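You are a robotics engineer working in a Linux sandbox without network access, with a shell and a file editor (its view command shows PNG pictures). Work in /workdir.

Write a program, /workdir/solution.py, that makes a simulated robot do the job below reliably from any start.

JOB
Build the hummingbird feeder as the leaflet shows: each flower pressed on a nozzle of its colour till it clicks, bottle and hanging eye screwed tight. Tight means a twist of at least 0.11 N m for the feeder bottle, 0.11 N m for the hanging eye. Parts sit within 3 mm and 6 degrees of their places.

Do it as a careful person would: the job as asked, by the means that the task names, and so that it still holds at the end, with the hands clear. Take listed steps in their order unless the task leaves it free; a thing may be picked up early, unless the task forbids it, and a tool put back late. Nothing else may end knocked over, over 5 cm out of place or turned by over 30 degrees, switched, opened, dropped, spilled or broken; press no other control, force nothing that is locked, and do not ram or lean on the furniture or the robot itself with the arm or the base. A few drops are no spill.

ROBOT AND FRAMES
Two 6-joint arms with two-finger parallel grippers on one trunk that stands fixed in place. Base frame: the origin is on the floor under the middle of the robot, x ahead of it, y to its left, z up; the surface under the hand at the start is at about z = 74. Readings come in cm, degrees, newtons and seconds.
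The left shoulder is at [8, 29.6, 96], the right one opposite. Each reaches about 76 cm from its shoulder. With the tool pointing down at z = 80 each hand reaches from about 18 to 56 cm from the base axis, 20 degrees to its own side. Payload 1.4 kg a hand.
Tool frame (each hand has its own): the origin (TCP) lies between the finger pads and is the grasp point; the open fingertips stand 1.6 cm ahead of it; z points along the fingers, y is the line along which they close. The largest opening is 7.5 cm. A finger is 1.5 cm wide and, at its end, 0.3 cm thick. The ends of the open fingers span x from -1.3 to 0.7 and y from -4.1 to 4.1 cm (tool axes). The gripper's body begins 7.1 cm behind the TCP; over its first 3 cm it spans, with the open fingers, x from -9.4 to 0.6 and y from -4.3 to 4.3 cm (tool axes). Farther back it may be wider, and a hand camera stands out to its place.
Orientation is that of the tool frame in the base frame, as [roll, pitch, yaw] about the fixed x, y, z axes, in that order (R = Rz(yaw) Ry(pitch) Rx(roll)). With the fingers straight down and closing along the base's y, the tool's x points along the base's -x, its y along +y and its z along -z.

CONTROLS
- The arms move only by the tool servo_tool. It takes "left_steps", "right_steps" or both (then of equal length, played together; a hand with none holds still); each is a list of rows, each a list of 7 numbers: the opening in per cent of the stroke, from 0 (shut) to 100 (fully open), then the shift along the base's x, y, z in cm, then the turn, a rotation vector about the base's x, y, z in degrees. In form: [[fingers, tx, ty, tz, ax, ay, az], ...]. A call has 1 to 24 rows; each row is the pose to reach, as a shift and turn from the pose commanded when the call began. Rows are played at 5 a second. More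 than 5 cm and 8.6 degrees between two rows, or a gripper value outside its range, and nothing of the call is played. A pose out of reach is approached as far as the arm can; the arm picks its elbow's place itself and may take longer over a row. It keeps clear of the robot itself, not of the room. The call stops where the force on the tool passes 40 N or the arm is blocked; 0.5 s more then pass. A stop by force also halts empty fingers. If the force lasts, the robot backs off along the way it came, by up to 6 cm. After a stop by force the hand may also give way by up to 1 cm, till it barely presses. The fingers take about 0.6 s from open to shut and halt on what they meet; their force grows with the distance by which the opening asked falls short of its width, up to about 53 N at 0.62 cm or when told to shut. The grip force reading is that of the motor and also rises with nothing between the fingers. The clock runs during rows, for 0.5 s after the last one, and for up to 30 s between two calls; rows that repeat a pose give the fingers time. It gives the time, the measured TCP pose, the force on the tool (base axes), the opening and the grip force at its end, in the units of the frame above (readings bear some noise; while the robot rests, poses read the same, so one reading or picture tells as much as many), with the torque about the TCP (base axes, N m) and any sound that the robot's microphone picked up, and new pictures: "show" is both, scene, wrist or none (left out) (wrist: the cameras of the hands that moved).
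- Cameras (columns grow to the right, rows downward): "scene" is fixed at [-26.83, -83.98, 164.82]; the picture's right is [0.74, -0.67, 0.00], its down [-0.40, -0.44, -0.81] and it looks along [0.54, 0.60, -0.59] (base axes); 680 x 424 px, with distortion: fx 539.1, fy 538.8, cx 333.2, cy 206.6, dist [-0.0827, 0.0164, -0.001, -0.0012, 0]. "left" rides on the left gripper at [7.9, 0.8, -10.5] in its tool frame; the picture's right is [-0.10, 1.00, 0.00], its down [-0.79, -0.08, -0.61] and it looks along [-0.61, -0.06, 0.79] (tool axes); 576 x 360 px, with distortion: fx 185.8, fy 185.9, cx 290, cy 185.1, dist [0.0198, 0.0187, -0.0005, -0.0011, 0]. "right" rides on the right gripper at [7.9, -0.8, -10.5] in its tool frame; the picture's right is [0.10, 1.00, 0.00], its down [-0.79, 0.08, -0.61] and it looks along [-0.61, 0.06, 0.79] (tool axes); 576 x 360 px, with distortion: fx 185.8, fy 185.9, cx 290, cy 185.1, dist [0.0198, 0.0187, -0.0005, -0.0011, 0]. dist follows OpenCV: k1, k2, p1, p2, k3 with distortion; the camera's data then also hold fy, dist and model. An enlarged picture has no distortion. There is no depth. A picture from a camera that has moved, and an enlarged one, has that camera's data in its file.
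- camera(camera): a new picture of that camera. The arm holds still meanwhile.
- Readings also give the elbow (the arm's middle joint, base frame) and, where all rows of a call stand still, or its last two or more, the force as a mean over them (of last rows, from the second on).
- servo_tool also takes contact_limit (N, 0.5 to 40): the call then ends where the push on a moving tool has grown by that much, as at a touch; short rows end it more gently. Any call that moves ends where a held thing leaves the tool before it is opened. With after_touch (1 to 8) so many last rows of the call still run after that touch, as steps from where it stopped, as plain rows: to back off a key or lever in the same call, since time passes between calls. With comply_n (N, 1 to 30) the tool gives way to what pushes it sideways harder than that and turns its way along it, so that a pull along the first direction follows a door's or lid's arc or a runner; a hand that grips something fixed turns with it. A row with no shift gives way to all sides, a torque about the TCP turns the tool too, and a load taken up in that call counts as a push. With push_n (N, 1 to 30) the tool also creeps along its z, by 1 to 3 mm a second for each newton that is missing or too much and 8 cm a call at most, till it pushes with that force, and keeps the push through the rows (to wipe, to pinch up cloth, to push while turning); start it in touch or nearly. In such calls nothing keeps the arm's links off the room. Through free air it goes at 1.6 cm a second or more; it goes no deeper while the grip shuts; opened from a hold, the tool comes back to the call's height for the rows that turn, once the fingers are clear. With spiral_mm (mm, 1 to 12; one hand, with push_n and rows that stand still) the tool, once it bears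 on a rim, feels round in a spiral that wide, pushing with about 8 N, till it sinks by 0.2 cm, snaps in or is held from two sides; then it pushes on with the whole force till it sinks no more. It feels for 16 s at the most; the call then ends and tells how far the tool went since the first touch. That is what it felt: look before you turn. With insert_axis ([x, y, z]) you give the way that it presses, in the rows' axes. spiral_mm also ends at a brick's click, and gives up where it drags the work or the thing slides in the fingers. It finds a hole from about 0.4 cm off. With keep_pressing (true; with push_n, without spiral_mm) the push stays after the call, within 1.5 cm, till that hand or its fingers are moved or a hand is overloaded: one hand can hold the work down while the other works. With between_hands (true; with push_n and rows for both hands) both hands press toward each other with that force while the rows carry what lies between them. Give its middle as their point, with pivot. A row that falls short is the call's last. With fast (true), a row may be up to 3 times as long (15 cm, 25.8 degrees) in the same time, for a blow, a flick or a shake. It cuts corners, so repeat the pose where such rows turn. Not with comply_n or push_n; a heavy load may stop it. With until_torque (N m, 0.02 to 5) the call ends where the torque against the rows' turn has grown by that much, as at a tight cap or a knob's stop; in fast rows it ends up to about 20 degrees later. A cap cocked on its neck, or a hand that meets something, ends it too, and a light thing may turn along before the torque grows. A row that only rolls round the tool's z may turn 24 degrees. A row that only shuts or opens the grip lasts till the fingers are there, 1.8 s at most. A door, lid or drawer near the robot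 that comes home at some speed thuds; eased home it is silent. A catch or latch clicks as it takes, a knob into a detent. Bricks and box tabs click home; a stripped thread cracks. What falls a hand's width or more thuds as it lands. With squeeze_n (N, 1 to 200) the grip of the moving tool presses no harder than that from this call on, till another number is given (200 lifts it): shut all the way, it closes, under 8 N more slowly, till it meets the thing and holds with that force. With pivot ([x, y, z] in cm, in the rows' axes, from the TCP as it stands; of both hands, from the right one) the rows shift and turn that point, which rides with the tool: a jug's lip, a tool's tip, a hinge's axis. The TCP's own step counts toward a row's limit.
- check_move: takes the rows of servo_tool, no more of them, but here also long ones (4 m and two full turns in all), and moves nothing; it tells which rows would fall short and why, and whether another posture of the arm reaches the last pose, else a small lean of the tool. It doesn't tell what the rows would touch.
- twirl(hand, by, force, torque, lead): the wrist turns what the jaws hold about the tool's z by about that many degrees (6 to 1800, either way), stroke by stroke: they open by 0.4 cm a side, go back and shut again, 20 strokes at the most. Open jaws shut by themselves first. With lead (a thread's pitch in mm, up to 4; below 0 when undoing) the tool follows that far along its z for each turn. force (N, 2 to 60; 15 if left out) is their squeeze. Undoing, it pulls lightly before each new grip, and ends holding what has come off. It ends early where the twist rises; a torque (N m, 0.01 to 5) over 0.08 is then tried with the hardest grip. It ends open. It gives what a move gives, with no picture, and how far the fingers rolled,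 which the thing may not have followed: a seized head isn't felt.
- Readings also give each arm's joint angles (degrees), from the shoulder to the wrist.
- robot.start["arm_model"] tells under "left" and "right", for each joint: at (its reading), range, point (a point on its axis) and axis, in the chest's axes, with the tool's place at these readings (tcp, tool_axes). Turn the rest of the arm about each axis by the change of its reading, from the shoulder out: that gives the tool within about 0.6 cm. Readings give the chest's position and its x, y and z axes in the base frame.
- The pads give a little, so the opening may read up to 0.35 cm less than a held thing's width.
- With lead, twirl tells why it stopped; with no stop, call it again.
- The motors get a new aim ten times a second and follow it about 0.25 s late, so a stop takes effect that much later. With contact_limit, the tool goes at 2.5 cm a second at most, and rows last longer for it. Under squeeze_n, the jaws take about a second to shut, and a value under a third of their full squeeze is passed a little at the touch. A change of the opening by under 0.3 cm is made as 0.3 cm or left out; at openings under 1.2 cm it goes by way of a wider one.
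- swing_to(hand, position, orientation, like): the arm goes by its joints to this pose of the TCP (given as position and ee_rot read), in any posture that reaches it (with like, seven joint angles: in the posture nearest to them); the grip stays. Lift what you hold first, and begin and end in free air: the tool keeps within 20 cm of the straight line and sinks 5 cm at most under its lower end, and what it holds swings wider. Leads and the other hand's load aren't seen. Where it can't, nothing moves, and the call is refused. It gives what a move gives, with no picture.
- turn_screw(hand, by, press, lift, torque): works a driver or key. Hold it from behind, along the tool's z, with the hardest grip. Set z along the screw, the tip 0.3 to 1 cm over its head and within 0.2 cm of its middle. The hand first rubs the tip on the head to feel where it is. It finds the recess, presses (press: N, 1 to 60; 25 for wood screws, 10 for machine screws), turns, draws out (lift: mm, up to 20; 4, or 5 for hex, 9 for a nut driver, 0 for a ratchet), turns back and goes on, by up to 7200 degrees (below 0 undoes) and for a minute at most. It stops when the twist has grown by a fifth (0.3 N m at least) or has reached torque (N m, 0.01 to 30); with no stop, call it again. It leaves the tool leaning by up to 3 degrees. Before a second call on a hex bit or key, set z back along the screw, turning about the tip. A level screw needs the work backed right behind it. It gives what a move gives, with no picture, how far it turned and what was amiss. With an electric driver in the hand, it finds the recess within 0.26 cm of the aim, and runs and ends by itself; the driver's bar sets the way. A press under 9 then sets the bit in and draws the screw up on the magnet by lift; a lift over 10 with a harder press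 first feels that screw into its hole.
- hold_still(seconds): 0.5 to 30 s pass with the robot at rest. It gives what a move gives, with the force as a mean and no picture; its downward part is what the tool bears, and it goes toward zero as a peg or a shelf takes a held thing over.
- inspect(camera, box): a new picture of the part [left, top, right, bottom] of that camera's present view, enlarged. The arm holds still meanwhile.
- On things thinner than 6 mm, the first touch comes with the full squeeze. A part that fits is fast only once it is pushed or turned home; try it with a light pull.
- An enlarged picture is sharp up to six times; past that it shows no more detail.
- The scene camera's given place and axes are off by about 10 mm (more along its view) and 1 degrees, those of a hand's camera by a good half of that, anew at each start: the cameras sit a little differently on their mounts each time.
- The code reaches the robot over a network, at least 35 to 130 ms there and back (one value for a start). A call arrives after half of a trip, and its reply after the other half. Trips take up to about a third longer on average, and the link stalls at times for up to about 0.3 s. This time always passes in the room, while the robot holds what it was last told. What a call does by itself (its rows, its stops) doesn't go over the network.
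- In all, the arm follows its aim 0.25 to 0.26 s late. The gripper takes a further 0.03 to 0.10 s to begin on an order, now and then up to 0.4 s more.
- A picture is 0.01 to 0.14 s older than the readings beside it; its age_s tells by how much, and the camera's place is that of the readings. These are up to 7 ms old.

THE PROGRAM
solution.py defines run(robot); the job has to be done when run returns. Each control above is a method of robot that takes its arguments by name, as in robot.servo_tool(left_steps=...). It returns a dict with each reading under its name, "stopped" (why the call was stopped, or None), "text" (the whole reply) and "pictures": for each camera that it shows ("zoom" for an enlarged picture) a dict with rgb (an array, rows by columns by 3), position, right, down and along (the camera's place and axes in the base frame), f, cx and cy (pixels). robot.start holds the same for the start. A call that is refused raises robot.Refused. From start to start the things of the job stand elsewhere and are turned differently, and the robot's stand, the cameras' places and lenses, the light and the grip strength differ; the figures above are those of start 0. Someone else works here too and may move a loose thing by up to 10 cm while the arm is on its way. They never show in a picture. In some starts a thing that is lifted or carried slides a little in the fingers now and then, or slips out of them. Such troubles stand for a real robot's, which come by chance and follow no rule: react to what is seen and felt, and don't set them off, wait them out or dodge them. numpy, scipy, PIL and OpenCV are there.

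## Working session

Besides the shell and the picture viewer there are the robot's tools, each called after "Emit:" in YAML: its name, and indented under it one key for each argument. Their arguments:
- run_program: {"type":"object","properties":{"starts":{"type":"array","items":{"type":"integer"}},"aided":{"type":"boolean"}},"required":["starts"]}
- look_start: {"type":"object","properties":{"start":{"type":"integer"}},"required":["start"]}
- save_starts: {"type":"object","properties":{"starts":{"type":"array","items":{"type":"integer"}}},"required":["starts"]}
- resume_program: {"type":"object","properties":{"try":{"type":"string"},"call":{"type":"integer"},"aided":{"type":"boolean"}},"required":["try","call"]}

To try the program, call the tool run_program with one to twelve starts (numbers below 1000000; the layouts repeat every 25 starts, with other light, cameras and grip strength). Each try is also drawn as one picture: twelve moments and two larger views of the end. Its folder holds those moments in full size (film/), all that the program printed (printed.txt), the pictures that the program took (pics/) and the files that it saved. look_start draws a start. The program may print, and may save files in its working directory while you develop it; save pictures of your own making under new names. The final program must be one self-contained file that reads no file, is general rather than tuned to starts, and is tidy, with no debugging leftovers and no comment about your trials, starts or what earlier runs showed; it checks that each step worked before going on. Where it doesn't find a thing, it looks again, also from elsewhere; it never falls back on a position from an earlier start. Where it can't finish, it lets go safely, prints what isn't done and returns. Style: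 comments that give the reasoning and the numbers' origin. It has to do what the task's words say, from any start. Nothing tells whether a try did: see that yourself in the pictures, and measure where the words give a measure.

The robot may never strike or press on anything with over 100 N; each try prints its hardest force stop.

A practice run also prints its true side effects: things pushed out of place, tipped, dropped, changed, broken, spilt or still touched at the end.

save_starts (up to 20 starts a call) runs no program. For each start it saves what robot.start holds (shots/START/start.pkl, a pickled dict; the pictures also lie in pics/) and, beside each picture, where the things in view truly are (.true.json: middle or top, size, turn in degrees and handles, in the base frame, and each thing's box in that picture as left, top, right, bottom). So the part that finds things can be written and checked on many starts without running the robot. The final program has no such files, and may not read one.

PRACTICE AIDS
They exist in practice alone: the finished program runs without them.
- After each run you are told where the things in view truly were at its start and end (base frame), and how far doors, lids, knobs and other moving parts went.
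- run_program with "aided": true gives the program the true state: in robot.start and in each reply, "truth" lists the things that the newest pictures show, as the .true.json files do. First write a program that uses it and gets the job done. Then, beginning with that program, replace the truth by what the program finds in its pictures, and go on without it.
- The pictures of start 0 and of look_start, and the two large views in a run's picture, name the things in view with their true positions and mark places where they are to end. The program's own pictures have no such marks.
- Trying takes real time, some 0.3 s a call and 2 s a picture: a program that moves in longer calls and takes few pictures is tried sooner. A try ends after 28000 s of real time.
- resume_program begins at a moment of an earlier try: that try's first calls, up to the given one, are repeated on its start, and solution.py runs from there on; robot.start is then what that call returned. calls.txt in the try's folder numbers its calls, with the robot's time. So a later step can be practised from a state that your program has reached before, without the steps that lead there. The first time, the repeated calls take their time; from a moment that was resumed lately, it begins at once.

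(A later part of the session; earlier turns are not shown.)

Emit:
run_program:
  starts: [512,513,514,515,516,517,518,519,520,521,522,523]
  aided: true

```text
start 512: the program ran to its end; ended at 1172 s after 730 calls; force stops 0; side effects: none; picture: runs/059_start512/film.png
truly, at the start (base frame, cm): feeder basin middle [57.8, -4.4, 76.7], turned 115.0 degrees; feeder cover middle [40.5, 23.6, 74.9], turned 76.0 degrees; rain hood middle [60.7, -26.9, 75.7], turned 105.0 degrees; ant cup middle [44.6, -20.4, 75.0], turned 18.0 degrees; yellow feeder flower middle [41.2, 37.7, 75.0], turned -88.0 degrees; white feeder flower middle [56.9, 14.0, 75.0], turned -174.0 degrees; yellow feeder flower middle [41.1, -2.9, 75.0], turned 178.0 degrees; white feeder flower middle [66.5, 22.4, 75.0], turned 130.0 degrees; yellow feeder flower middle [65.5, 42.8, 75.0], turned 81.0 degrees; white feeder flower middle [52.8, 33.5, 75.0], turned 5.0 degrees; feeder bottle middle [43.6, -49.7, 76.8], turned 135.0 degrees; hanging eye middle [45.9, -31.2, 74.9], turned 42.0 degrees
truly, at the end (base frame, cm): feeder basin middle [29.3, -6.9, 76.7], turned 147.0 degrees; feeder cover middle [29.3, -7.0, 77.5], turned -41.0 degrees; rain hood middle [29.3, -6.9, 90.5], turned -107.0 degrees; ant cup middle [29.3, -6.9, 93.2], turned -172.0 degrees; yellow feeder flower middle [30.2, -2.1, 78.0], turned 152.0 degrees; white feeder flower middle [28.3, -11.8, 78.0], turned 111.0 degrees; yellow feeder flower middle [33.0, -10.2, 78.0], turned 133.0 degrees; white feeder flower middle [25.6, -3.7, 78.0], turned 21.0 degrees; yellow feeder flower middle [24.7, -8.5, 78.0], turned 59.0 degrees; white feeder flower middle [33.9, -5.4, 78.0], turned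 -138.0 degrees; feeder bottle middle [29.3, -6.9, 86.7], turned -121.0 degrees; hanging eye middle [29.3, -6.9, 96.2], turned -63.0 degrees
END left: [] calls 730 clock 1171.8
stat {'route': [70.0, 7.0], 'servo_tool': [479.0, 2407.0], 'inspect': [157.0, 220.0], 'fit': [1099.0, 70.0], 'camera': [94.0, 126.0]} real 2875

start 513: the program ran to its end; ended at 1090 s after 650 calls; force stops 0; side effects: none; picture: runs/059_start513/film.png
truly, at the start (base frame, cm): feeder basin middle [44.9, -8.9, 76.7], turned -8.0 degrees; feeder cover middle [36.0, 17.2, 74.9], turned -67.0 degrees; rain hood middle [57.4, -30.5, 75.7], turned -12.0 degrees; ant cup middle [39.9, -45.0, 75.0], turned -122.0 degrees; yellow feeder flower middle [46.8, 30.2, 75.0], turned 168.0 degrees; white feeder flower middle [66.2, 22.3, 75.0], turned -131.0 degrees; yellow feeder flower middle [58.3, 18.7, 75.0], turned 16.0 degrees; white feeder flower middle [52.4, 14.9, 75.0], turned 173.0 degrees; yellow feeder flower middle [50.7, 20.3, 75.0], turned -26.0 degrees; white feeder flower middle [48.2, 43.0, 75.0], turned -179.0 degrees; feeder bottle middle [63.1, 2.1, 76.8], turned 69.0 degrees; hanging eye middle [43.0, -23.7, 74.9], turned -165.0 degrees
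truly, at the end (base frame, cm): feeder basin middle [29.9, -8.2, 76.7], turned 108.0 degrees; feeder cover middle [29.9, -8.2, 77.5], turned -34.0 degrees; rain hood middle [29.9, -8.3, 90.5], turned -74.0 degrees; ant cup middle [29.9, -8.3, 93.2], turned -152.0 degrees; yellow feeder flower middle [25.5, -10.3, 78.0], turned -132.0 degrees; white feeder flower middle [29.5, -13.1, 78.0], turned -71.0 degrees; yellow feeder flower middle [34.0, -10.9, 78.0], turned 49.0 degrees; white feeder flower middle [34.3, -6.1, 78.0], turned -112.0 degrees; yellow feeder flower middle [30.3, -3.3, 78.0], turned 52.0 degrees; white feeder flower middle [25.9, -5.4, 78.0], turned 164.0 degrees; feeder bottle middle [29.9, -8.2, 86.7], turned 178.0 degrees; hanging eye middle [29.9, -8.2, 96.2], turned -68.0 degrees
END left: [] calls 650 clock 1089.6
stat {'route': [64.0, 6.0], 'servo_tool': [428.0, 2249.0], 'inspect': [141.0, 192.0], 'fit': [1064.0, 63.0], 'camera': [81.0, 105.0]} real 2656

start 514: the program ran to its end; ended at 1134 s after 718 calls; force stops 0; side effects: none; picture: runs/059_start514/film.png
truly, at the start (base frame, cm): feeder basin middle [43.4, -3.4, 76.7], turned 84.0 degrees; feeder cover middle [45.1, 38.5, 74.9], turned 167.0 degrees; rain hood middle [63.7, -19.4, 75.7], turned 8.0 degrees; ant cup middle [42.5, -34.5, 75.0], turned -129.0 degrees; yellow feeder flower middle [27.1, 15.2, 75.0], turned -46.0 degrees; white feeder flower middle [73.0, 18.5, 75.0], turned -28.0 degrees; yellow feeder flower middle [53.3, 11.3, 75.0], turned -115.0 degrees; white feeder flower middle [61.2, 39.6, 75.0], turned 158.0 degrees; yellow feeder flower middle [45.4, 23.7, 75.0], turned -167.0 degrees; white feeder flower middle [58.0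, 3.0, 75.0], turned -150.0 degrees; feeder bottle middle [44.6, -19.5, 76.8], turned -171.0 degrees; hanging eye middle [35.9, -51.2, 74.9], turned 137.0 degrees
truly, at the end (base frame, cm): feeder basin middle [30.9, -7.7, 76.7], turned 62.0 degrees; feeder cover middle [30.9, -7.6, 77.5], turned 128.0 degrees; rain hood middle [30.9, -7.6, 90.5], turned -146.0 degrees; ant cup middle [30.9, -7.7, 93.2], turned 88.0 degrees; yellow feeder flower middle [27.9, -3.8, 78.0], turned -19.0 degrees; white feeder flower middle [32.7, -3.1, 78.0], turned -159.0 degrees; yellow feeder flower middle [29.0, -12.2, 78.0], turned -175.0 degrees; white feeder flower middle [33.9, -11.5, 78.0], turned 100.0 degrees; yellow feeder flower middle [35.7, -7.0, 78.0], turned -113.0 degrees; white feeder flower middle [26.0, -8.3, 78.0], turned -35.0 degrees; feeder bottle middle [30.9, -7.7, 86.7], turned 133.0 degrees; hanging eye middle [30.9, -7.7, 96.2], turned -66.0 degrees
END left: [] calls 718 clock 1133.7
stat {'route': [68.0, 6.0], 'servo_tool': [465.0, 2453.0], 'inspect': [162.0, 207.0], 'fit': [1178.0, 70.0], 'camera': [91.0, 112.0]} real 2893

start 515: the program ran to its end; ended at 1093 s after 666 calls; force stops 0; side effects: none; picture: runs/059_start515/film.png
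truly, at the start (base frame, cm): feeder basin middle [47.7, -26.2, 76.7], turned 87.0 degrees; feeder cover middle [29.0, -15.9, 74.9], turned -7.0 degrees; rain hood middle [48.2, -44.9, 75.7], turned -176.0 degrees; ant cup middle [35.5, -59.9, 75.0], turned -125.0 degrees; yellow feeder flower middle [49.1, 12.2, 75.0], turned 157.0 degrees; white feeder flower middle [55.0, 15.9, 75.0], turned 133.0 degrees; yellow feeder flower middle [33.5, 11.3, 75.0], turned 45.0 degrees; white feeder flower middle [70.0, 10.2, 75.0], turned -136.0 degrees; yellow feeder flower middle [48.7, -1.7, 75.0], turned -173.0 degrees; white feeder flower middle [54.6, -13.4, 75.0], turned -113.0 degrees; feeder bottle middle [30.9, -40.4, 76.8], turned 3.0 degrees; hanging eye middle [67.6, -45.3, 74.9], turned -61.0 degrees; table football ball middle [52.0, -59.6, 76.3], turned 43.0 degrees; small wooden dish middle [52.0, -60.1, 75.4], turned -126.0 degrees; folded yellow t-shirt middle [42.5, 67.5, 77.1], turned -89.0 degrees; folded yellow t-shirt middle [43.5, 67.9, 75.0], turned -91.0 degrees
truly, at the end (base frame, cm): feeder basin middle [27.9, -5.3, 76.7], turned 45.0 degrees; feeder cover middle [27.9, -5.3, 77.5], turned -87.0 degrees; rain hood middle [28.0, -5.4, 90.5], turned 68.0 degrees; ant cup middle [27.9, -5.4, 93.2], turned 87.0 degrees; yellow feeder flower middle [28.2, -10.2, 78.0], turned 54.0 degrees; white feeder flower middle [23.8, -8.0, 78.0], turned 3.0 degrees; yellow feeder flower middle [32.0, -2.7, 78.0], turned -71.0 degrees; white feeder flower middle [27.7, -0.4, 78.0], turned 84.0 degrees; yellow feeder flower middle [23.6, -3.1, 78.0], turned -155.0 degrees; white feeder flower middle [32.3, -7.6, 78.0], turned -63.0 degrees; feeder bottle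 middle [27.9, -5.3, 86.7], turned -30.0 degrees; hanging eye middle [27.9, -5.3, 96.2], turned 120.0 degrees
END left: [] calls 666 clock 1092.5
stat {'route': [62.0, 6.0], 'servo_tool': [454.0, 2316.0], 'inspect': [135.0, 182.0], 'fit': [823.0, 44.0], 'camera': [77.0, 107.0]} real 2691

start 516: the program ran to its end; ended at 1127 s after 683 calls; force stops 0; side effects: none; picture: runs/059_start516/film.png
truly, at the start (base frame, cm): feeder basin middle [50.5, -11.0, 76.7], turned -90.0 degrees; feeder cover middle [53.1, 9.4, 74.9], turned 5.0 degrees; rain hood middle [63.1, -37.2, 75.7], turned 92.0 degrees; ant cup middle [29.8, -18.7, 75.0], turned -81.0 degrees; yellow feeder flower middle [67.5, 7.4, 75.0], turned -166.0 degrees; white feeder flower middle [64.1, -7.8, 75.0], turned 123.0 degrees; yellow feeder flower middle [41.9, 6.5, 75.0], turned -75.0 degrees; white feeder flower middle [55.3, 33.2, 75.0], turned 92.0 degrees; yellow feeder flower middle [70.5, 15.4, 75.0], turned -106.0 degrees; white feeder flower middle [44.6, 21.0, 75.0], turned 84.0 degrees; feeder bottle middle [51.3, -26.2, 76.8], turned -38.0 degrees; hanging eye middle [39.2, -26.3, 74.9], turned -104.0 degrees
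truly, at the end (base frame, cm): feeder basin middle [28.9, -5.9, 76.7], turned 144.0 degrees; feeder cover middle [28.9, -5.9, 77.5], turned 11.0 degrees; rain hood middle [28.9, -5.9, 90.5], turned -129.0 degrees; ant cup middle [28.9, -5.9, 93.2], turned -43.0 degrees; yellow feeder flower middle [27.3, -10.6, 78.0], turned 93.0 degrees; white feeder flower middle [32.1, -9.6, 78.0], turned 103.0 degrees; yellow feeder flower middle [33.7, -5.0, 78.0], turned 175.0 degrees; white feeder flower middle [24.1, -6.9, 78.0], turned -58.0 degrees; yellow feeder flower middle [25.6, -2.2, 78.0], turned -122.0 degrees; white feeder flower middle [30.5, -1.3, 78.0], turned -30.0 degrees; feeder bottle middle [28.9, -5.9, 86.7], turned -145.0 degrees; hanging eye middle [28.9, -5.9, 96.2], turned -64.0 degrees
END left: [] calls 683 clock 1126.9
stat {'route': [71.0, 8.0], 'servo_tool': [457.0, 2448.0], 'inspect': [141.0, 187.0], 'fit': [1057.0, 62.0], 'camera': [85.0, 111.0]} real 2860

start 517: the program ran to its end; ended at 1052 s after 649 calls; force stops 0; side effects: none; picture: runs/059_start517/film.png
truly, at the start (base frame, cm): feeder basin middle [61.2, -4.6, 76.7], turned 114.0 degrees; feeder cover middle [63.9, 16.1, 74.9], turned -94.0 degrees; rain hood middle [65.6, -31.1, 75.7], turned -109.0 degrees; ant cup middle [40.2, -30.2, 75.0], turned -166.0 degrees; yellow feeder flower middle [28.8, 18.2, 75.0], turned -78.0 degrees; white feeder flower middle [47.4, 14.7, 75.0], turned 15.0 degrees; yellow feeder flower middle [44.1, 22.1, 75.0], turned -140.0 degrees; white feeder flower middle [54.7, 39.7, 75.0], turned -117.0 degrees; yellow feeder flower middle [39.9, 30.7, 75.0], turned 19.0 degrees; white feeder flower middle [52.8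, 13.9, 75.0], turned -9.0 degrees; feeder bottle middle [44.8, -20.8, 76.8], turned 177.0 degrees; hanging eye middle [45.3, -9.0, 74.9], turned -108.0 degrees
truly, at the end (base frame, cm): feeder basin middle [30.8, -9.1, 76.7], turned 70.0 degrees; feeder cover middle [30.8, -9.1, 77.5], turned 159.0 degrees; rain hood middle [30.8, -9.1, 90.5], turned 22.0 degrees; ant cup middle [30.9, -9.1, 93.2], turned -34.0 degrees; yellow feeder flower middle [34.6, -6.0, 78.0], turned -166.0 degrees; white feeder flower middle [35.4, -10.9, 78.0], turned -29.0 degrees; yellow feeder flower middle [31.5, -13.9, 78.0], turned 91.0 degrees; white feeder flower middle [30.1, -4.3, 78.0], turned 13.0 degrees; yellow feeder flower middle [26.2, -7.3, 78.0], turned -4.0 degrees; white feeder flower middle [27.0, -12.2, 78.0], turned -105.0 degrees; feeder bottle middle [30.8, -9.1, 86.7], turned -133.0 degrees; hanging eye middle [30.8, -9.1, 96.2], turned -61.0 degrees
END left: [] calls 649 clock 1051.1
stat {'route': [57.0, 4.0], 'servo_tool': [439.0, 2230.0], 'inspect': [132.0, 182.0], 'fit': [869.0, 56.0], 'camera': [78.0, 106.0]} real 2615

start 518: the program ran to its end; ended at 1197 s after 726 calls; force stops 0; side effects: none; picture: runs/059_start518/film.png
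truly, at the start (base frame, cm): feeder basin middle [43.1, -5.8, 76.7], turned 114.0 degrees; feeder cover middle [54.8, 16.6, 74.9], turned -2.0 degrees; rain hood middle [62.4, -30.2, 75.7], turned -114.0 degrees; ant cup middle [48.1, -22.4, 75.0], turned -68.0 degrees; yellow feeder flower middle [67.1, 5.1, 75.0], turned -66.0 degrees; white feeder flower middle [68.5, 31.8, 75.0], turned -144.0 degrees; yellow feeder flower middle [44.4, 20.5, 75.0], turned -102.0 degrees; white feeder flower middle [50.7, 40.4, 75.0], turned 15.0 degrees; yellow feeder flower middle [66.7, 17.2, 75.0], turned -180.0 degrees; white feeder flower middle [34.0, 25.3, 75.0], turned 69.0 degrees; feeder bottle middle [63.2, -8.3, 76.8], turned -106.0 degrees; hanging eye middle [45.0, -50.9, 74.9], turned -118.0 degrees; table football ball middle [63.5, -45.3, 76.3], turned 49.0 degrees; small wooden dish middle [63.6, -45.7, 75.4], turned -119.0 degrees
truly, at the end (base frame, cm): feeder basin middle [29.2, -9.7, 76.7], turned 85.0 degrees; feeder cover middle [29.2, -9.7, 77.5], turned -169.0 degrees; rain hood middle [29.2, -9.7, 90.5], turned 46.0 degrees; ant cup middle [29.2, -9.8, 93.2], turned 64.0 degrees; yellow feeder flower middle [24.4, -10.6, 78.0], turned -161.0 degrees; white feeder flower middle [26.0, -6.0, 78.0], turned 85.0 degrees; yellow feeder flower middle [30.8, -5.0, 78.0], turned 124.0 degrees; white feeder flower middle [27.6, -14.3, 78.0], turned -140.0 degrees; yellow feeder flower middle [32.4, -13.4, 78.0], turned 150.0 degrees; white feeder flower middle [34.0, -8.7, 78.0], turned -73.0 degrees; feeder bottle middle [29.2, -9.7, 86.7], turned 65.0 degrees; hanging eye middle [29.2, -9.7, 96.2], turned -72.0 degrees
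END left: [] calls 726 clock 1196.2
stat {'route': [74.0, 6.0], 'servo_tool': [491.0, 2511.0], 'inspect': [146.0, 190.0], 'fit': [1025.0, 63.0], 'camera': [89.0, 111.0]} real 2923

start 519: the program ran to its end; ended at 1285 s after 781 calls; force stops 0; side effects: none; picture: runs/059_start519/film.png
truly, at the start (base frame, cm): feeder basin middle [49.6, -15.1, 76.7], turned -92.0 degrees; feeder cover middle [34.0, 3.6, 74.9], turned -15.0 degrees; rain hood middle [59.3, -43.6, 75.7], turned 167.0 degrees; ant cup middle [37.6, -42.0, 75.0], turned -153.0 degrees; yellow feeder flower middle [59.5, 19.5, 75.0], turned 15.0 degrees; white feeder flower middle [64.7, -4.0, 75.0], turned -13.0 degrees; yellow feeder flower middle [53.6, 26.2, 75.0], turned -38.0 degrees; white feeder flower middle [44.7, 22.5, 75.0], turned -64.0 degrees; yellow feeder flower middle [33.7, 20.4, 75.0], turned -93.0 degrees; white feeder flower middle [70.8, -6.1, 75.0], turned 131.0 degrees; feeder bottle middle [67.4, -23.7, 76.8], turned -132.0 degrees; hanging eye middle [37.1, -21.2, 74.9], turned -169.0 degrees; folded yellow t-shirt middle [42.5, 77.5, 77.1], turned -89.0 degrees
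truly, at the end (base frame, cm): feeder basin middle [30.6, -8.9, 76.7], turned -158.0 degrees; feeder cover middle [30.6, -9.0, 77.5], turned -176.0 degrees; rain hood middle [30.6, -8.9, 90.5], turned -52.0 degrees; ant cup middle [30.6, -8.9, 93.2], turned 59.0 degrees; yellow feeder flower middle [32.7, -4.5, 78.0], turned 13.0 degrees; white feeder flower middle [28.4, -13.4, 78.0], turned -42.0 degrees; yellow feeder flower middle [25.7, -9.3, 78.0], turned 152.0 degrees; white feeder flower middle [35.5, -8.6, 78.0], turned 118.0 degrees; yellow feeder flower middle [33.3, -13.0, 78.0], turned 87.0 degrees; white feeder flower middle [27.8, -4.9, 78.0], turned -21.0 degrees; feeder bottle middle [30.6, -8.9, 86.7], turned -179.0 degrees; hanging eye middle [30.6, -8.9, 96.2], turned -72.0 degrees
END left: [] calls 781 clock 1284.5
stat {'route': [70.0, 6.0], 'servo_tool': [523.0, 2604.0], 'inspect': [165.0, 219.0], 'fit': [1128.0, 80.0], 'camera': [93.0, 123.0]} real 3075

start 520: the program ran to its end; ended at 1171 s after 723 calls; force stops 0; side effects: none; picture: runs/059_start520/film.png
truly, at the start (base frame, cm): feeder basin middle [34.1, 4.5, 76.7], turned -11.0 degrees; feeder cover middle [60.5, 3.6, 74.9], turned 152.0 degrees; rain hood middle [63.9, -15.9, 75.7], turned 3.0 degrees; ant cup middle [38.4, -31.7, 75.0], turned 163.0 degrees; yellow feeder flower middle [38.3, 43.9, 75.0], turned -5.0 degrees; white feeder flower middle [49.1, 24.7, 75.0], turned -131.0 degrees; yellow feeder flower middle [55.5, 21.9, 75.0], turned -17.0 degrees; white feeder flower middle [67.7, 26.7, 75.0], turned -148.0 degrees; yellow feeder flower middle [42.9, 27.4, 75.0], turned -65.0 degrees; white feeder flower middle [66.1,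 19.4, 75.0], turned -60.0 degrees; feeder bottle middle [49.3, -29.0, 76.8], turned 70.0 degrees; hanging eye middle [50.1, -10.1, 74.9], turned 83.0 degrees; table football ball middle [56.7, -36.6, 76.3], turned 79.0 degrees; small wooden dish middle [57.0, -37.0, 75.4], turned -90.0 degrees
truly, at the end (base frame, cm): feeder basin middle [30.8, -12.2, 76.7], turned -11.0 degrees; feeder cover middle [30.8, -12.1, 77.5], turned 117.0 degrees; rain hood middle [30.9, -12.2, 90.5], turned -146.0 degrees; ant cup middle [30.8, -12.2, 93.2], turned 15.0 degrees; yellow feeder flower middle [28.6, -7.7, 78.0], turned -108.0 degrees; white feeder flower middle [33.5, -8.0, 78.0], turned 146.0 degrees; yellow feeder flower middle [28.2, -16.2, 78.0], turned -75.0 degrees; white feeder flower middle [25.9, -11.9, 78.0], turned 129.0 degrees; yellow feeder flower middle [35.7, -12.4, 78.0], turned -60.0 degrees; white feeder flower middle [33.1, -16.5, 78.0], turned -67.0 degrees; feeder bottle middle [30.8, -12.2, 86.7], turned -70.0 degrees; hanging eye middle [30.8, -12.2, 96.2], turned -74.0 degrees
END left: [] calls 723 clock 1170.3
stat {'route': [66.0, 6.0], 'servo_tool': [479.0, 2587.0], 'inspect': [155.0, 214.0], 'fit': [933.0, 60.0], 'camera': [89.0, 119.0]} real 3027

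start 521: the program ran to its end; ended at 1067 s after 660 calls; force stops 0; side effects: none; picture: runs/059_start521/film.png
truly, at the start (base frame, cm): feeder basin middle [49.2, -6.6, 76.7], turned -175.0 degrees; feeder cover middle [51.2, 15.1, 74.9], turned 4.0 degrees; rain hood middle [61.2, -33.4, 75.7], turned 103.0 degrees; ant cup middle [48.1, -31.5, 75.0], turned -27.0 degrees; yellow feeder flower middle [40.9, 39.4, 75.0], turned -98.0 degrees; white feeder flower middle [59.3, 37.5, 75.0], turned 7.0 degrees; yellow feeder flower middle [30.6, 2.8, 75.0], turned -155.0 degrees; white feeder flower middle [64.0, 25.2, 75.0], turned -131.0 degrees; yellow feeder flower middle [37.4, 30.1, 75.0], turned -103.0 degrees; white feeder flower middle [51.3, 34.5, 75.0], turned 78.0 degrees; feeder bottle middle [40.9, -51.8, 76.8], turned -36.0 degrees; hanging eye middle [31.0, -22.6, 74.9], turned -47.0 degrees
truly, at the end (base frame, cm): feeder basin middle [29.8, -7.9, 76.7], turned -170.0 degrees; feeder cover middle [29.9, -7.9, 77.5], turned -92.0 degrees; rain hood middle [29.8, -7.9, 90.5], turned -137.0 degrees; ant cup middle [29.8, -7.9, 93.2], turned 162.0 degrees; yellow feeder flower middle [25.7, -5.3, 78.0], turned 74.0 degrees; white feeder flower middle [30.1, -3.0, 78.0], turned -6.0 degrees; yellow feeder flower middle [34.2, -5.6, 78.0], turned 92.0 degrees; white feeder flower middle [25.6, -10.2, 78.0], turned 59.0 degrees; yellow feeder flower middle [29.7, -12.8, 78.0], turned 169.0 degrees; white feeder flower middle [34.0, -10.5, 78.0], turned -113.0 degrees; feeder bottle middle [29.8, -7.9, 86.7], turned -24.0 degrees; hanging eye middle [29.8, -7.9, 96.2], turned 118.0 degrees
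END left: [] calls 660 clock 1067.0
stat {'route': [65.0, 7.0], 'servo_tool': [445.0, 2254.0], 'inspect': [135.0, 173.0], 'fit': [882.0, 56.0], 'camera': [80.0, 107.0]} real 2636

start 522: the program ran to its end; ended at 1330 s after 800 calls; force stops 0; side effects: none; picture: runs/059_start522/film.png
truly, at the start (base frame, cm): feeder basin middle [43.8, -6.9, 76.7], turned -92.0 degrees; feeder cover middle [35.0, 17.5, 74.9], turned 68.0 degrees; rain hood middle [64.9, -6.0, 75.7], turned 34.0 degrees; ant cup middle [25.2, -19.4, 75.0], turned -23.0 degrees; yellow feeder flower middle [59.3, 45.5, 75.0], turned 54.0 degrees; white feeder flower middle [45.5, 35.1, 75.0], turned 59.0 degrees; yellow feeder flower middle [47.0, 23.1, 75.0], turned -86.0 degrees; white feeder flower middle [50.1, 46.2, 75.0], turned 32.0 degrees; yellow feeder flower middle [67.2, 30.0, 75.0], turned -43.0 degrees; white feeder flower middle [39.9, 43.4, 75.0], turned 168.0 degrees; feeder bottle middle [66.2, 12.9, 76.8], turned -120.0 degrees; hanging eye middle [67.2, -18.9, 74.9], turned 24.0 degrees
truly, at the end (base frame, cm): feeder basin middle [31.1, -6.6, 76.7], turned -135.0 degrees; feeder cover middle [31.2, -6.6, 77.5], turned -26.0 degrees; rain hood middle [31.1, -6.6, 90.5], turned 162.0 degrees; ant cup middle [31.1, -6.7, 93.2], turned -77.0 degrees; yellow feeder flower middle [27.1, -9.4, 78.0], turned -85.0 degrees; white feeder flower middle [26.7, -4.5, 78.0], turned -124.0 degrees; yellow feeder flower middle [30.8, -1.7, 78.0], turned 179.0 degrees; white feeder flower middle [31.6, -11.5, 78.0], turned -19.0 degrees; yellow feeder flower middle [35.6, -8.7, 78.0], turned -102.0 degrees; white feeder flower middle [35.2, -3.8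, 78.0], turned 23.0 degrees; feeder bottle middle [31.1, -6.6, 86.7], turned 150.0 degrees; hanging eye middle [31.1, -6.6, 96.2], turned -62.0 degrees
END left: [] calls 800 clock 1329.9
stat {'route': [64.0, 6.0], 'servo_tool': [515.0, 2796.0], 'inspect': [182.0, 272.0], 'fit': [1600.0, 115.0], 'camera': [103.0, 149.0]} real 3388

start 523: the program ran to its end; ended at 1321 s after 782 calls; force stops 0; side effects: none; picture: runs/059_start523/film.png
truly, at the start (base frame, cm): feeder basin middle [40.7, -9.9, 76.7], turned -8.0 degrees; feeder cover middle [38.2, 24.1, 74.9], turned 159.0 degrees; rain hood middle [61.9, 0.2, 75.7], turned -106.0 degrees; ant cup middle [50.9, -27.7, 75.0], turned -90.0 degrees; yellow feeder flower middle [65.5, 14.7, 75.0], turned 159.0 degrees; white feeder flower middle [58.5, 39.5, 75.0], turned 127.0 degrees; yellow feeder flower middle [56.7, 18.6, 75.0], turned -97.0 degrees; white feeder flower middle [46.7, 3.5, 75.0], turned -103.0 degrees; yellow feeder flower middle [71.0, 12.3, 75.0], turned 97.0 degrees; white feeder flower middle [62.5, 22.2, 75.0], turned -84.0 degrees; feeder bottle middle [63.7, -29.1, 76.8], turned 46.0 degrees; hanging eye middle [29.0, -33.0, 74.9], turned 46.0 degrees
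truly, at the end (base frame, cm): feeder basin middle [30.1, -8.4, 76.7], turned 3.0 degrees; feeder cover middle [30.2, -8.4, 77.5], turned 92.0 degrees; rain hood middle [30.1, -8.4, 90.5], turned 42.0 degrees; ant cup middle [30.2, -8.4, 93.2], turned -173.0 degrees; yellow feeder flower middle [26.0, -11.0, 78.0], turned 75.0 degrees; white feeder flower middle [34.3, -5.7, 78.0], turned -7.0 degrees; yellow feeder flower middle [30.0, -3.5, 78.0], turned 124.0 degrees; white feeder flower middle [25.8, -6.1, 78.0], turned -54.0 degrees; yellow feeder flower middle [34.5, -10.6, 78.0], turned 12.0 degrees; white feeder flower middle [30.4, -13.2, 78.0], turned -119.0 degrees; feeder bottle middle [30.1, -8.4, 86.7], turned 30.0 degrees; hanging eye middle [30.1, -8.4, 96.2], turned -66.0 degrees
END left: [] calls 782 clock 1320.2
stat {'route': [70.0, 7.0], 'servo_tool': [513.0, 2717.0], 'inspect': [171.0, 222.0], 'fit': [1209.0, 81.0], 'camera': [98.0, 129.0]} real 3208
```

```bash
cd /workdir && dev/sum 059
```

```text
== 059_start512 snaps 6 other-sounds[] twist 0.170 0.210  False 0 turned 0 seated draws 0 pinch 0
167:basin: the basin is not where it was
185:basin: the basin is not where it was
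211:basin: the basin is not where it was
229:basin: the basin is not where it was
257:basin: the right hand did not get where it should
== 059_start513 snaps 6 other-sounds[] twist 0.230 0.195  False 0 turned 0 seated draws 0 pinch 0
131:basin: the basin is not where it was
== 059_start514 snaps 6 other-sounds[] twist 0.200 0.210  False 3 turned 1 seated draws 0 pinch 0
565:white flower 2: the white flower is not where it was
720:white flower 3: the white flower is not where it was
== 059_start515 snaps 6 other-sounds[] twist 0.175 0.220  False 0 turned 1 seated draws 0 pinch 0
== 059_start516 snaps 6 other-sounds[] twist 0.225 0.240  False 0 turned 1 seated draws 1 pinch 0
705:white flower 3: the white flower is not where it was
746:white flower 3: the white flower is not where it was
== 059_start517 snaps 6 other-sounds[] twist 0.170 0.210  False 0 turned 0 seated draws 0 pinch 0
1096:hanging eye: the hanging eye cannot be brought to its place as it is held
== 059_start518 snaps 6 other-sounds[] twist 0.180 0.270  False 1 turned 0 seated draws 0 pinch 0
262:yellow flower 1: the yellow flower is not where it was
352:yellow flower 2: the fingers met something beside the yellow flower
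1324:hanging eye: the right hand was stopped: stopped in row 1 (right hand): the held thing left the tool; the commanded pose is now the measured one
   [600] servo_tool stopped in row 1 (right hand): the held thing left the tool; the commanded pose is now the measured one {}
== 059_start519 snaps 6 other-sounds[] twist 0.240 0.250  False 4 turned 1 seated draws 0 pinch 0
== 059_start520 snaps 6 other-sounds[] twist 0.240 0.170  False 2 turned 1 seated draws 0 pinch 0
1046:hood: the hood is not where it was
== 059_start521 snaps 6 other-sounds[] twist 0.195 0.180  False 0 turned 0 seated draws 0 pinch 0
491:white flower 2: the fingers met something beside the white flower
== 059_start522 snaps 6 other-sounds[] twist 0.205 0.210  False 5 turned 1 seated draws 0 pinch 0
1018:bottle: the bottle is not where it was
== 059_start523 snaps 6 other-sounds[] twist 0.180 0.170  False 7 turned 1 seated draws 0 pinch 0
185:cover: the cover is not where it was
409:yellow flower 3: the left hand was held back by 2.1 cm
```

```bash
cd /workdir && sed -n 148,275p runs/059_start512/log.txt | grep -v "fit\[.* \(cover\|hood\|bottle\|ant\|hanging\|white\|yellow\)" | cut -c1-175
```

```text
   [47] r n7 at[ 33.82 -34.03  77.57] off[ 0.25 -0.4   0.45] F[-0.9, -1.3, 3.0] T[-0.02, -0.01, 0.01] g2.95  
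   [48] r n7 at[ 33.94 -34.04  76.52] off[ 0.37 -0.43  0.79] F[-0.4, -0.2, 4.3] T[0.07, 0.05, -0.01] g2.95  
   [49] r n5 at[ 33.94 -34.04  76.49] off[ 0.32 -0.45  1.02] F[-0.7, -1.1, 6.1] T[0.07, 0.04, 0.01] g2.95  
   [50] r n2 at[ 33.88 -34.07  76.6 ] off[ 0.14 -0.22 -0.17] F[2.1, -0.7, -1.0] T[0.01, 0.01, -0.06] g2.95  
   [51] r n3 at[ 33.69 -34.06  76.56] off[-0.04 -0.2  -0.21] F[3.5, -0.1, -1.9] T[0.02, 0.03, -0.03] g4.14  
   [52] r n5 at[ 33.99 -34.04  79.68] off[-0.33 -0.13 -0.55] F[-0.4, -0.9, -1.9] T[0.01, -0.06, 0.03] g4.14  
  [53] set_down right   
  [53] pick right basin slant20 tilt20 at[56 -4 79]
   [54] r n13 at[53.82 -5.4  86.9 ] off[-0.04 -0.56  0.03] F[-10.1, -5.8, -2.9] T[0.03, -0.08, 0.02] g4.64  
      fit[55] right basin n475 q0.74 s3.4 d[ 1.17  0.77  0.54  0.07 -0.55  0.01] sd[0.88 0.47 0.19] -> [0.01 0.01 0.02]
   [56] r n3 at[56.28 -4.19 83.23] off[ 0.88 -0.22  1.27] F[-11.2, -7.3, -0.5] T[0.0, -0.06, 0.0] g4.64  
      fit[57] right basin n413 q0.06 s2.6 d[ 1.06  0.7   0.13  0.17  0.04 -0.01] sd[0.55 0.3  0.13] -> [0.03 0.02 0.04]
      fit[58] right basin n424 q0.07 s1.3 d[ 0.55  0.22  0.08  0.04 -0.12 -0.01] sd[0.55 0.3  0.13] -> [0.03 0.03 0.06]
basin: the basin is not where it was
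  [58] recover 
      fit[59] right basin n450 q0.72 s11.8 d[-1.16 -0.76  1.43  0.64 -2.25 -0.11] sd[10.02 10.01  0.13] -> [0.01 0.01 0.02]
  [59] pick right basin slant30 tilt30 at[58 -3 79]
   [60] r n4 at[55.52 -4.41 86.71] off[-0.18 -0.71 -1.94] F[13.1, 6.7, 1.0] T[-0.08, 0.08, 0.0] g4.64  
      fit[61] right basin n443 q0.01 s0.4 d[-0.39 -0.19  0.04  0.04 -0.06 -0.  ] sd[1.39 0.73 0.13] -> [0.08 0.13 0.12]
      fit[62] right basin n406 q0.03 s0.2 d[ 0.08  0.05 -0.   -0.02  0.06 -0.  ] sd[1.39 0.73 0.13] -> [0.04 0.04 0.06]
      fit[63] right basin n436 q0.02 s0.6 d[ 0.67  0.31  0.02  0.   -0.03  0.01] sd[1.39 0.73 0.13] -> [0.08 0.1  0.11]
basin: the basin is not where it was
  [63] recover 
      fit[65] scene dish n153 q0.45 s0.1 d[-0.    0.   -0.   -0.02  0.03 -0.  ] sd[10.01 10.01  0.21] -> [0.18 0.13 0.2 ]
      fit[66] scene basin n479 q0.91 s1.2 d[ 0.17  0.28 -0.23 -0.1   0.08  0.  ] sd[10.01 10.01  0.21] -> [0.06 0.1  0.08]
  [66] pick right basin slant20 tilt20 at[55 -5 79]
   [67] r n4 at[54.39 -4.91 81.76] off[ 0.15 -0.21  0.61] F[-9.5, -6.5, -2.4] T[0.0, -0.01, -0.04] g4.64  
      fit[68] right basin n358 q0.12 s2.1 d[-1.64 -0.85 -0.11 -0.04  0.03 -0.01] sd[0.84 0.46 0.13] -> [0.08 0.05 0.08]
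      fit[69] right basin n432 q0.25 s5.2 d[-0.1  -0.37 -0.57 -0.94  0.07 -0.05] sd[0.84 0.46 0.13] -> [0.02 0.04 0.04]
basin: the basin is not where it was
  [69] recover 
      fit[70] right basin n450 q0.80 s10.8 d[ 0.85  0.57 -1.39 -0.59  1.06 -0.07] sd[10.04 10.02  0.13] -> [0.01 0.01 0.02]
  [70] pick right basin slant30 tilt30 at[55 -4 78]
   [71] r n4 at[53.73 -4.63 88.12] off[ 0.43 -0.22  0.41] F[7.3, 3.5, 2.3] T[-0.06, 0.09, 0.1] g4.64  
      fit[72] right basin n313 q0.36 s4.3 d[-2.12 -1.63  0.22 -0.47 -0.1  -0.11] sd[0.85 0.47 0.13] -> [0.06 0.04 0.05]
      fit[73] right basin n336 q0.04 s2.1 d[-0.    0.26 -0.03  0.06  0.13 -0.1 ] sd[0.14 0.14 0.12] -> [0.06 0.03 0.05]
      fit[74] right basin n344 q0.07 s2.3 d[ 0.2   0.28 -0.01  0.04  0.    0.03] sd[0.15 0.14 0.12] -> [0.08 0.06 0.07]
basin: the basin is not where it was
  [74] recover 
      fit[76] scene dish n153 q0.42 s0.1 d[ 0.    0.01 -0.   -0.02  0.03  0.  ] sd[10.01 10.01  0.21] -> [0.18 0.13 0.2 ]
      fit[77] scene basin n480 q0.88 s1.1 d[ 0.15  0.26 -0.21 -0.1   0.06  0.  ] sd[10.01 10.01  0.21] -> [0.06 0.1  0.08]
  [77] pick right basin slant-10 tilt10 at[56 -4 79]
   [78] r n18 at[53.8  -5.58 82.45] off[-0.11  0.37  0.61] F[-6.0, -1.7, 0.3] T[-0.01, -0.07, 0.09] g4.64  
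   [79] r n18 at[53.75 -4.67 88.  ] off[ 0.07 -0.42 -0.69] F[6.8, 3.2, 0.7] T[0.02, 0.07, -0.03] g4.64  
basin: the right hand did not get where it should
  [79] recover 
      fit[80] right basin n375 q0.74 s5.5 d[-0.06  0.39 -0.68 -0.1   0.51  0.04] sd[0.34 0.23 0.14] -> [0.02 0.01 0.02]
  [80] pick right basin slant20 tilt20 at[55 -4 79]
   [81] r n4 at[54.21 -4.88 81.99] off[-0.3   0.15  0.24] F[-13.2, -6.5, -1.4] T[0.03, -0.07, -0.06] g4.64  
      fit[82] right basin n442 q0.77 s4.2 d[ 0.78  0.9  -0.27  0.33 -0.11 -0.01] sd[0.55 0.31 0.13] -> [0.01 0.   0.01]
   [83] r n8 at[54.77 -4.46 81.79] off[-0.16  0.19  0.47] F[-4.1, -0.8, -0.5] T[-0.02, 0.05, -0.04] g4.64  
   [84] r n8 at[54.59 -4.6  81.44] off[-0.24  0.17 -0.18] F[-8.0, -3.1, -3.1] T[0.01, -0.08, -0.09] g4.64  
   [85] r n8 at[54.84 -4.43 81.95] off[-0.05  0.34  0.11] F[5.6, 3.3, 0.7] T[-0.03, 0.07, -0.06] g4.64  
   [86] r n8 at[54.67 -4.58 81.96] off[-0.21  0.19  0.04] F[-4.5, -1.8, -0.8] T[-0.01, 0.01, 0.0] g4.64  
      fit[87] right basin n389 q0.61 s4.8 d[ 0.31  0.37 -0.53  0.03  0.28  0.02] sd[0.33 0.2  0.12] -> [0.01 0.01 0.01]
   [88] r n8 at[55.19 -4.13 83.33] off[0.16 0.48 1.55] F[1.2, 0.9, 2.6] T[-0.05, 0.0, -0.09] g4.64  
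   [89] r n8 at[54.83 -4.45 82.09] off[-0.01  0.33  0.5 ] F[4.1, 2.8, 0.6] T[-0.04, 0.08, -0.08] g4.64  
```

```bash
cd /workdir; ls; ls dev | head -80; wc -l src/*.py; ls runs | tail -5
```

```text
dev
pics
runs
shots
solution.py
src
start0
a1.py
a2.py
a3.py
a4.py
a5.py
a6.py
a7.py
a8.py
a9.py
al
b1.py
b2.py
b3.py
b4.py
cal.pkl
cand.pkl
canda.pkl
candb.pkl
core.py
d2.py
d3.py
dims.py
e1.py
e2.py
e3.py
e4.py
e5.py
ed.py
f1.py
fc1.py
fc2.py
fc3.py
final
final_050.py
fm
g1.py
g2.py
g3.py
h2.py
harness.py
k0.py
kfit.py
kin.py
l1.py
l2.py
l3.py
lay.py
lg
lib0.py
m1.py
m2.py
m3.py
mk
mont.py
mounts.pkl
n1.py
n2.py
n3.py
n4.py
n5.py
n6.py
off.py
off2.py
ov
p1.py
p2.py
p3.py
p4.py
p5.py
p6.py
plot.py
pm
pp
q1.py
q2.py
q3.py
r38.py
rec.py
rg
rp.py
    12 src/00_head.py
   180 src/10_geometry.py
   212 src/20_shapes.py
   211 src/30_vision.py
    86 src/35_search.py
   135 src/40_beliefs.py
   241 src/50_arm.py
   268 src/60_bench.py
   128 src/65_survey.py
   452 src/70_handling.py
   460 src/80_assembly.py
  2385 total
059_start519
059_start520
059_start521
059_start522
059_start523
```

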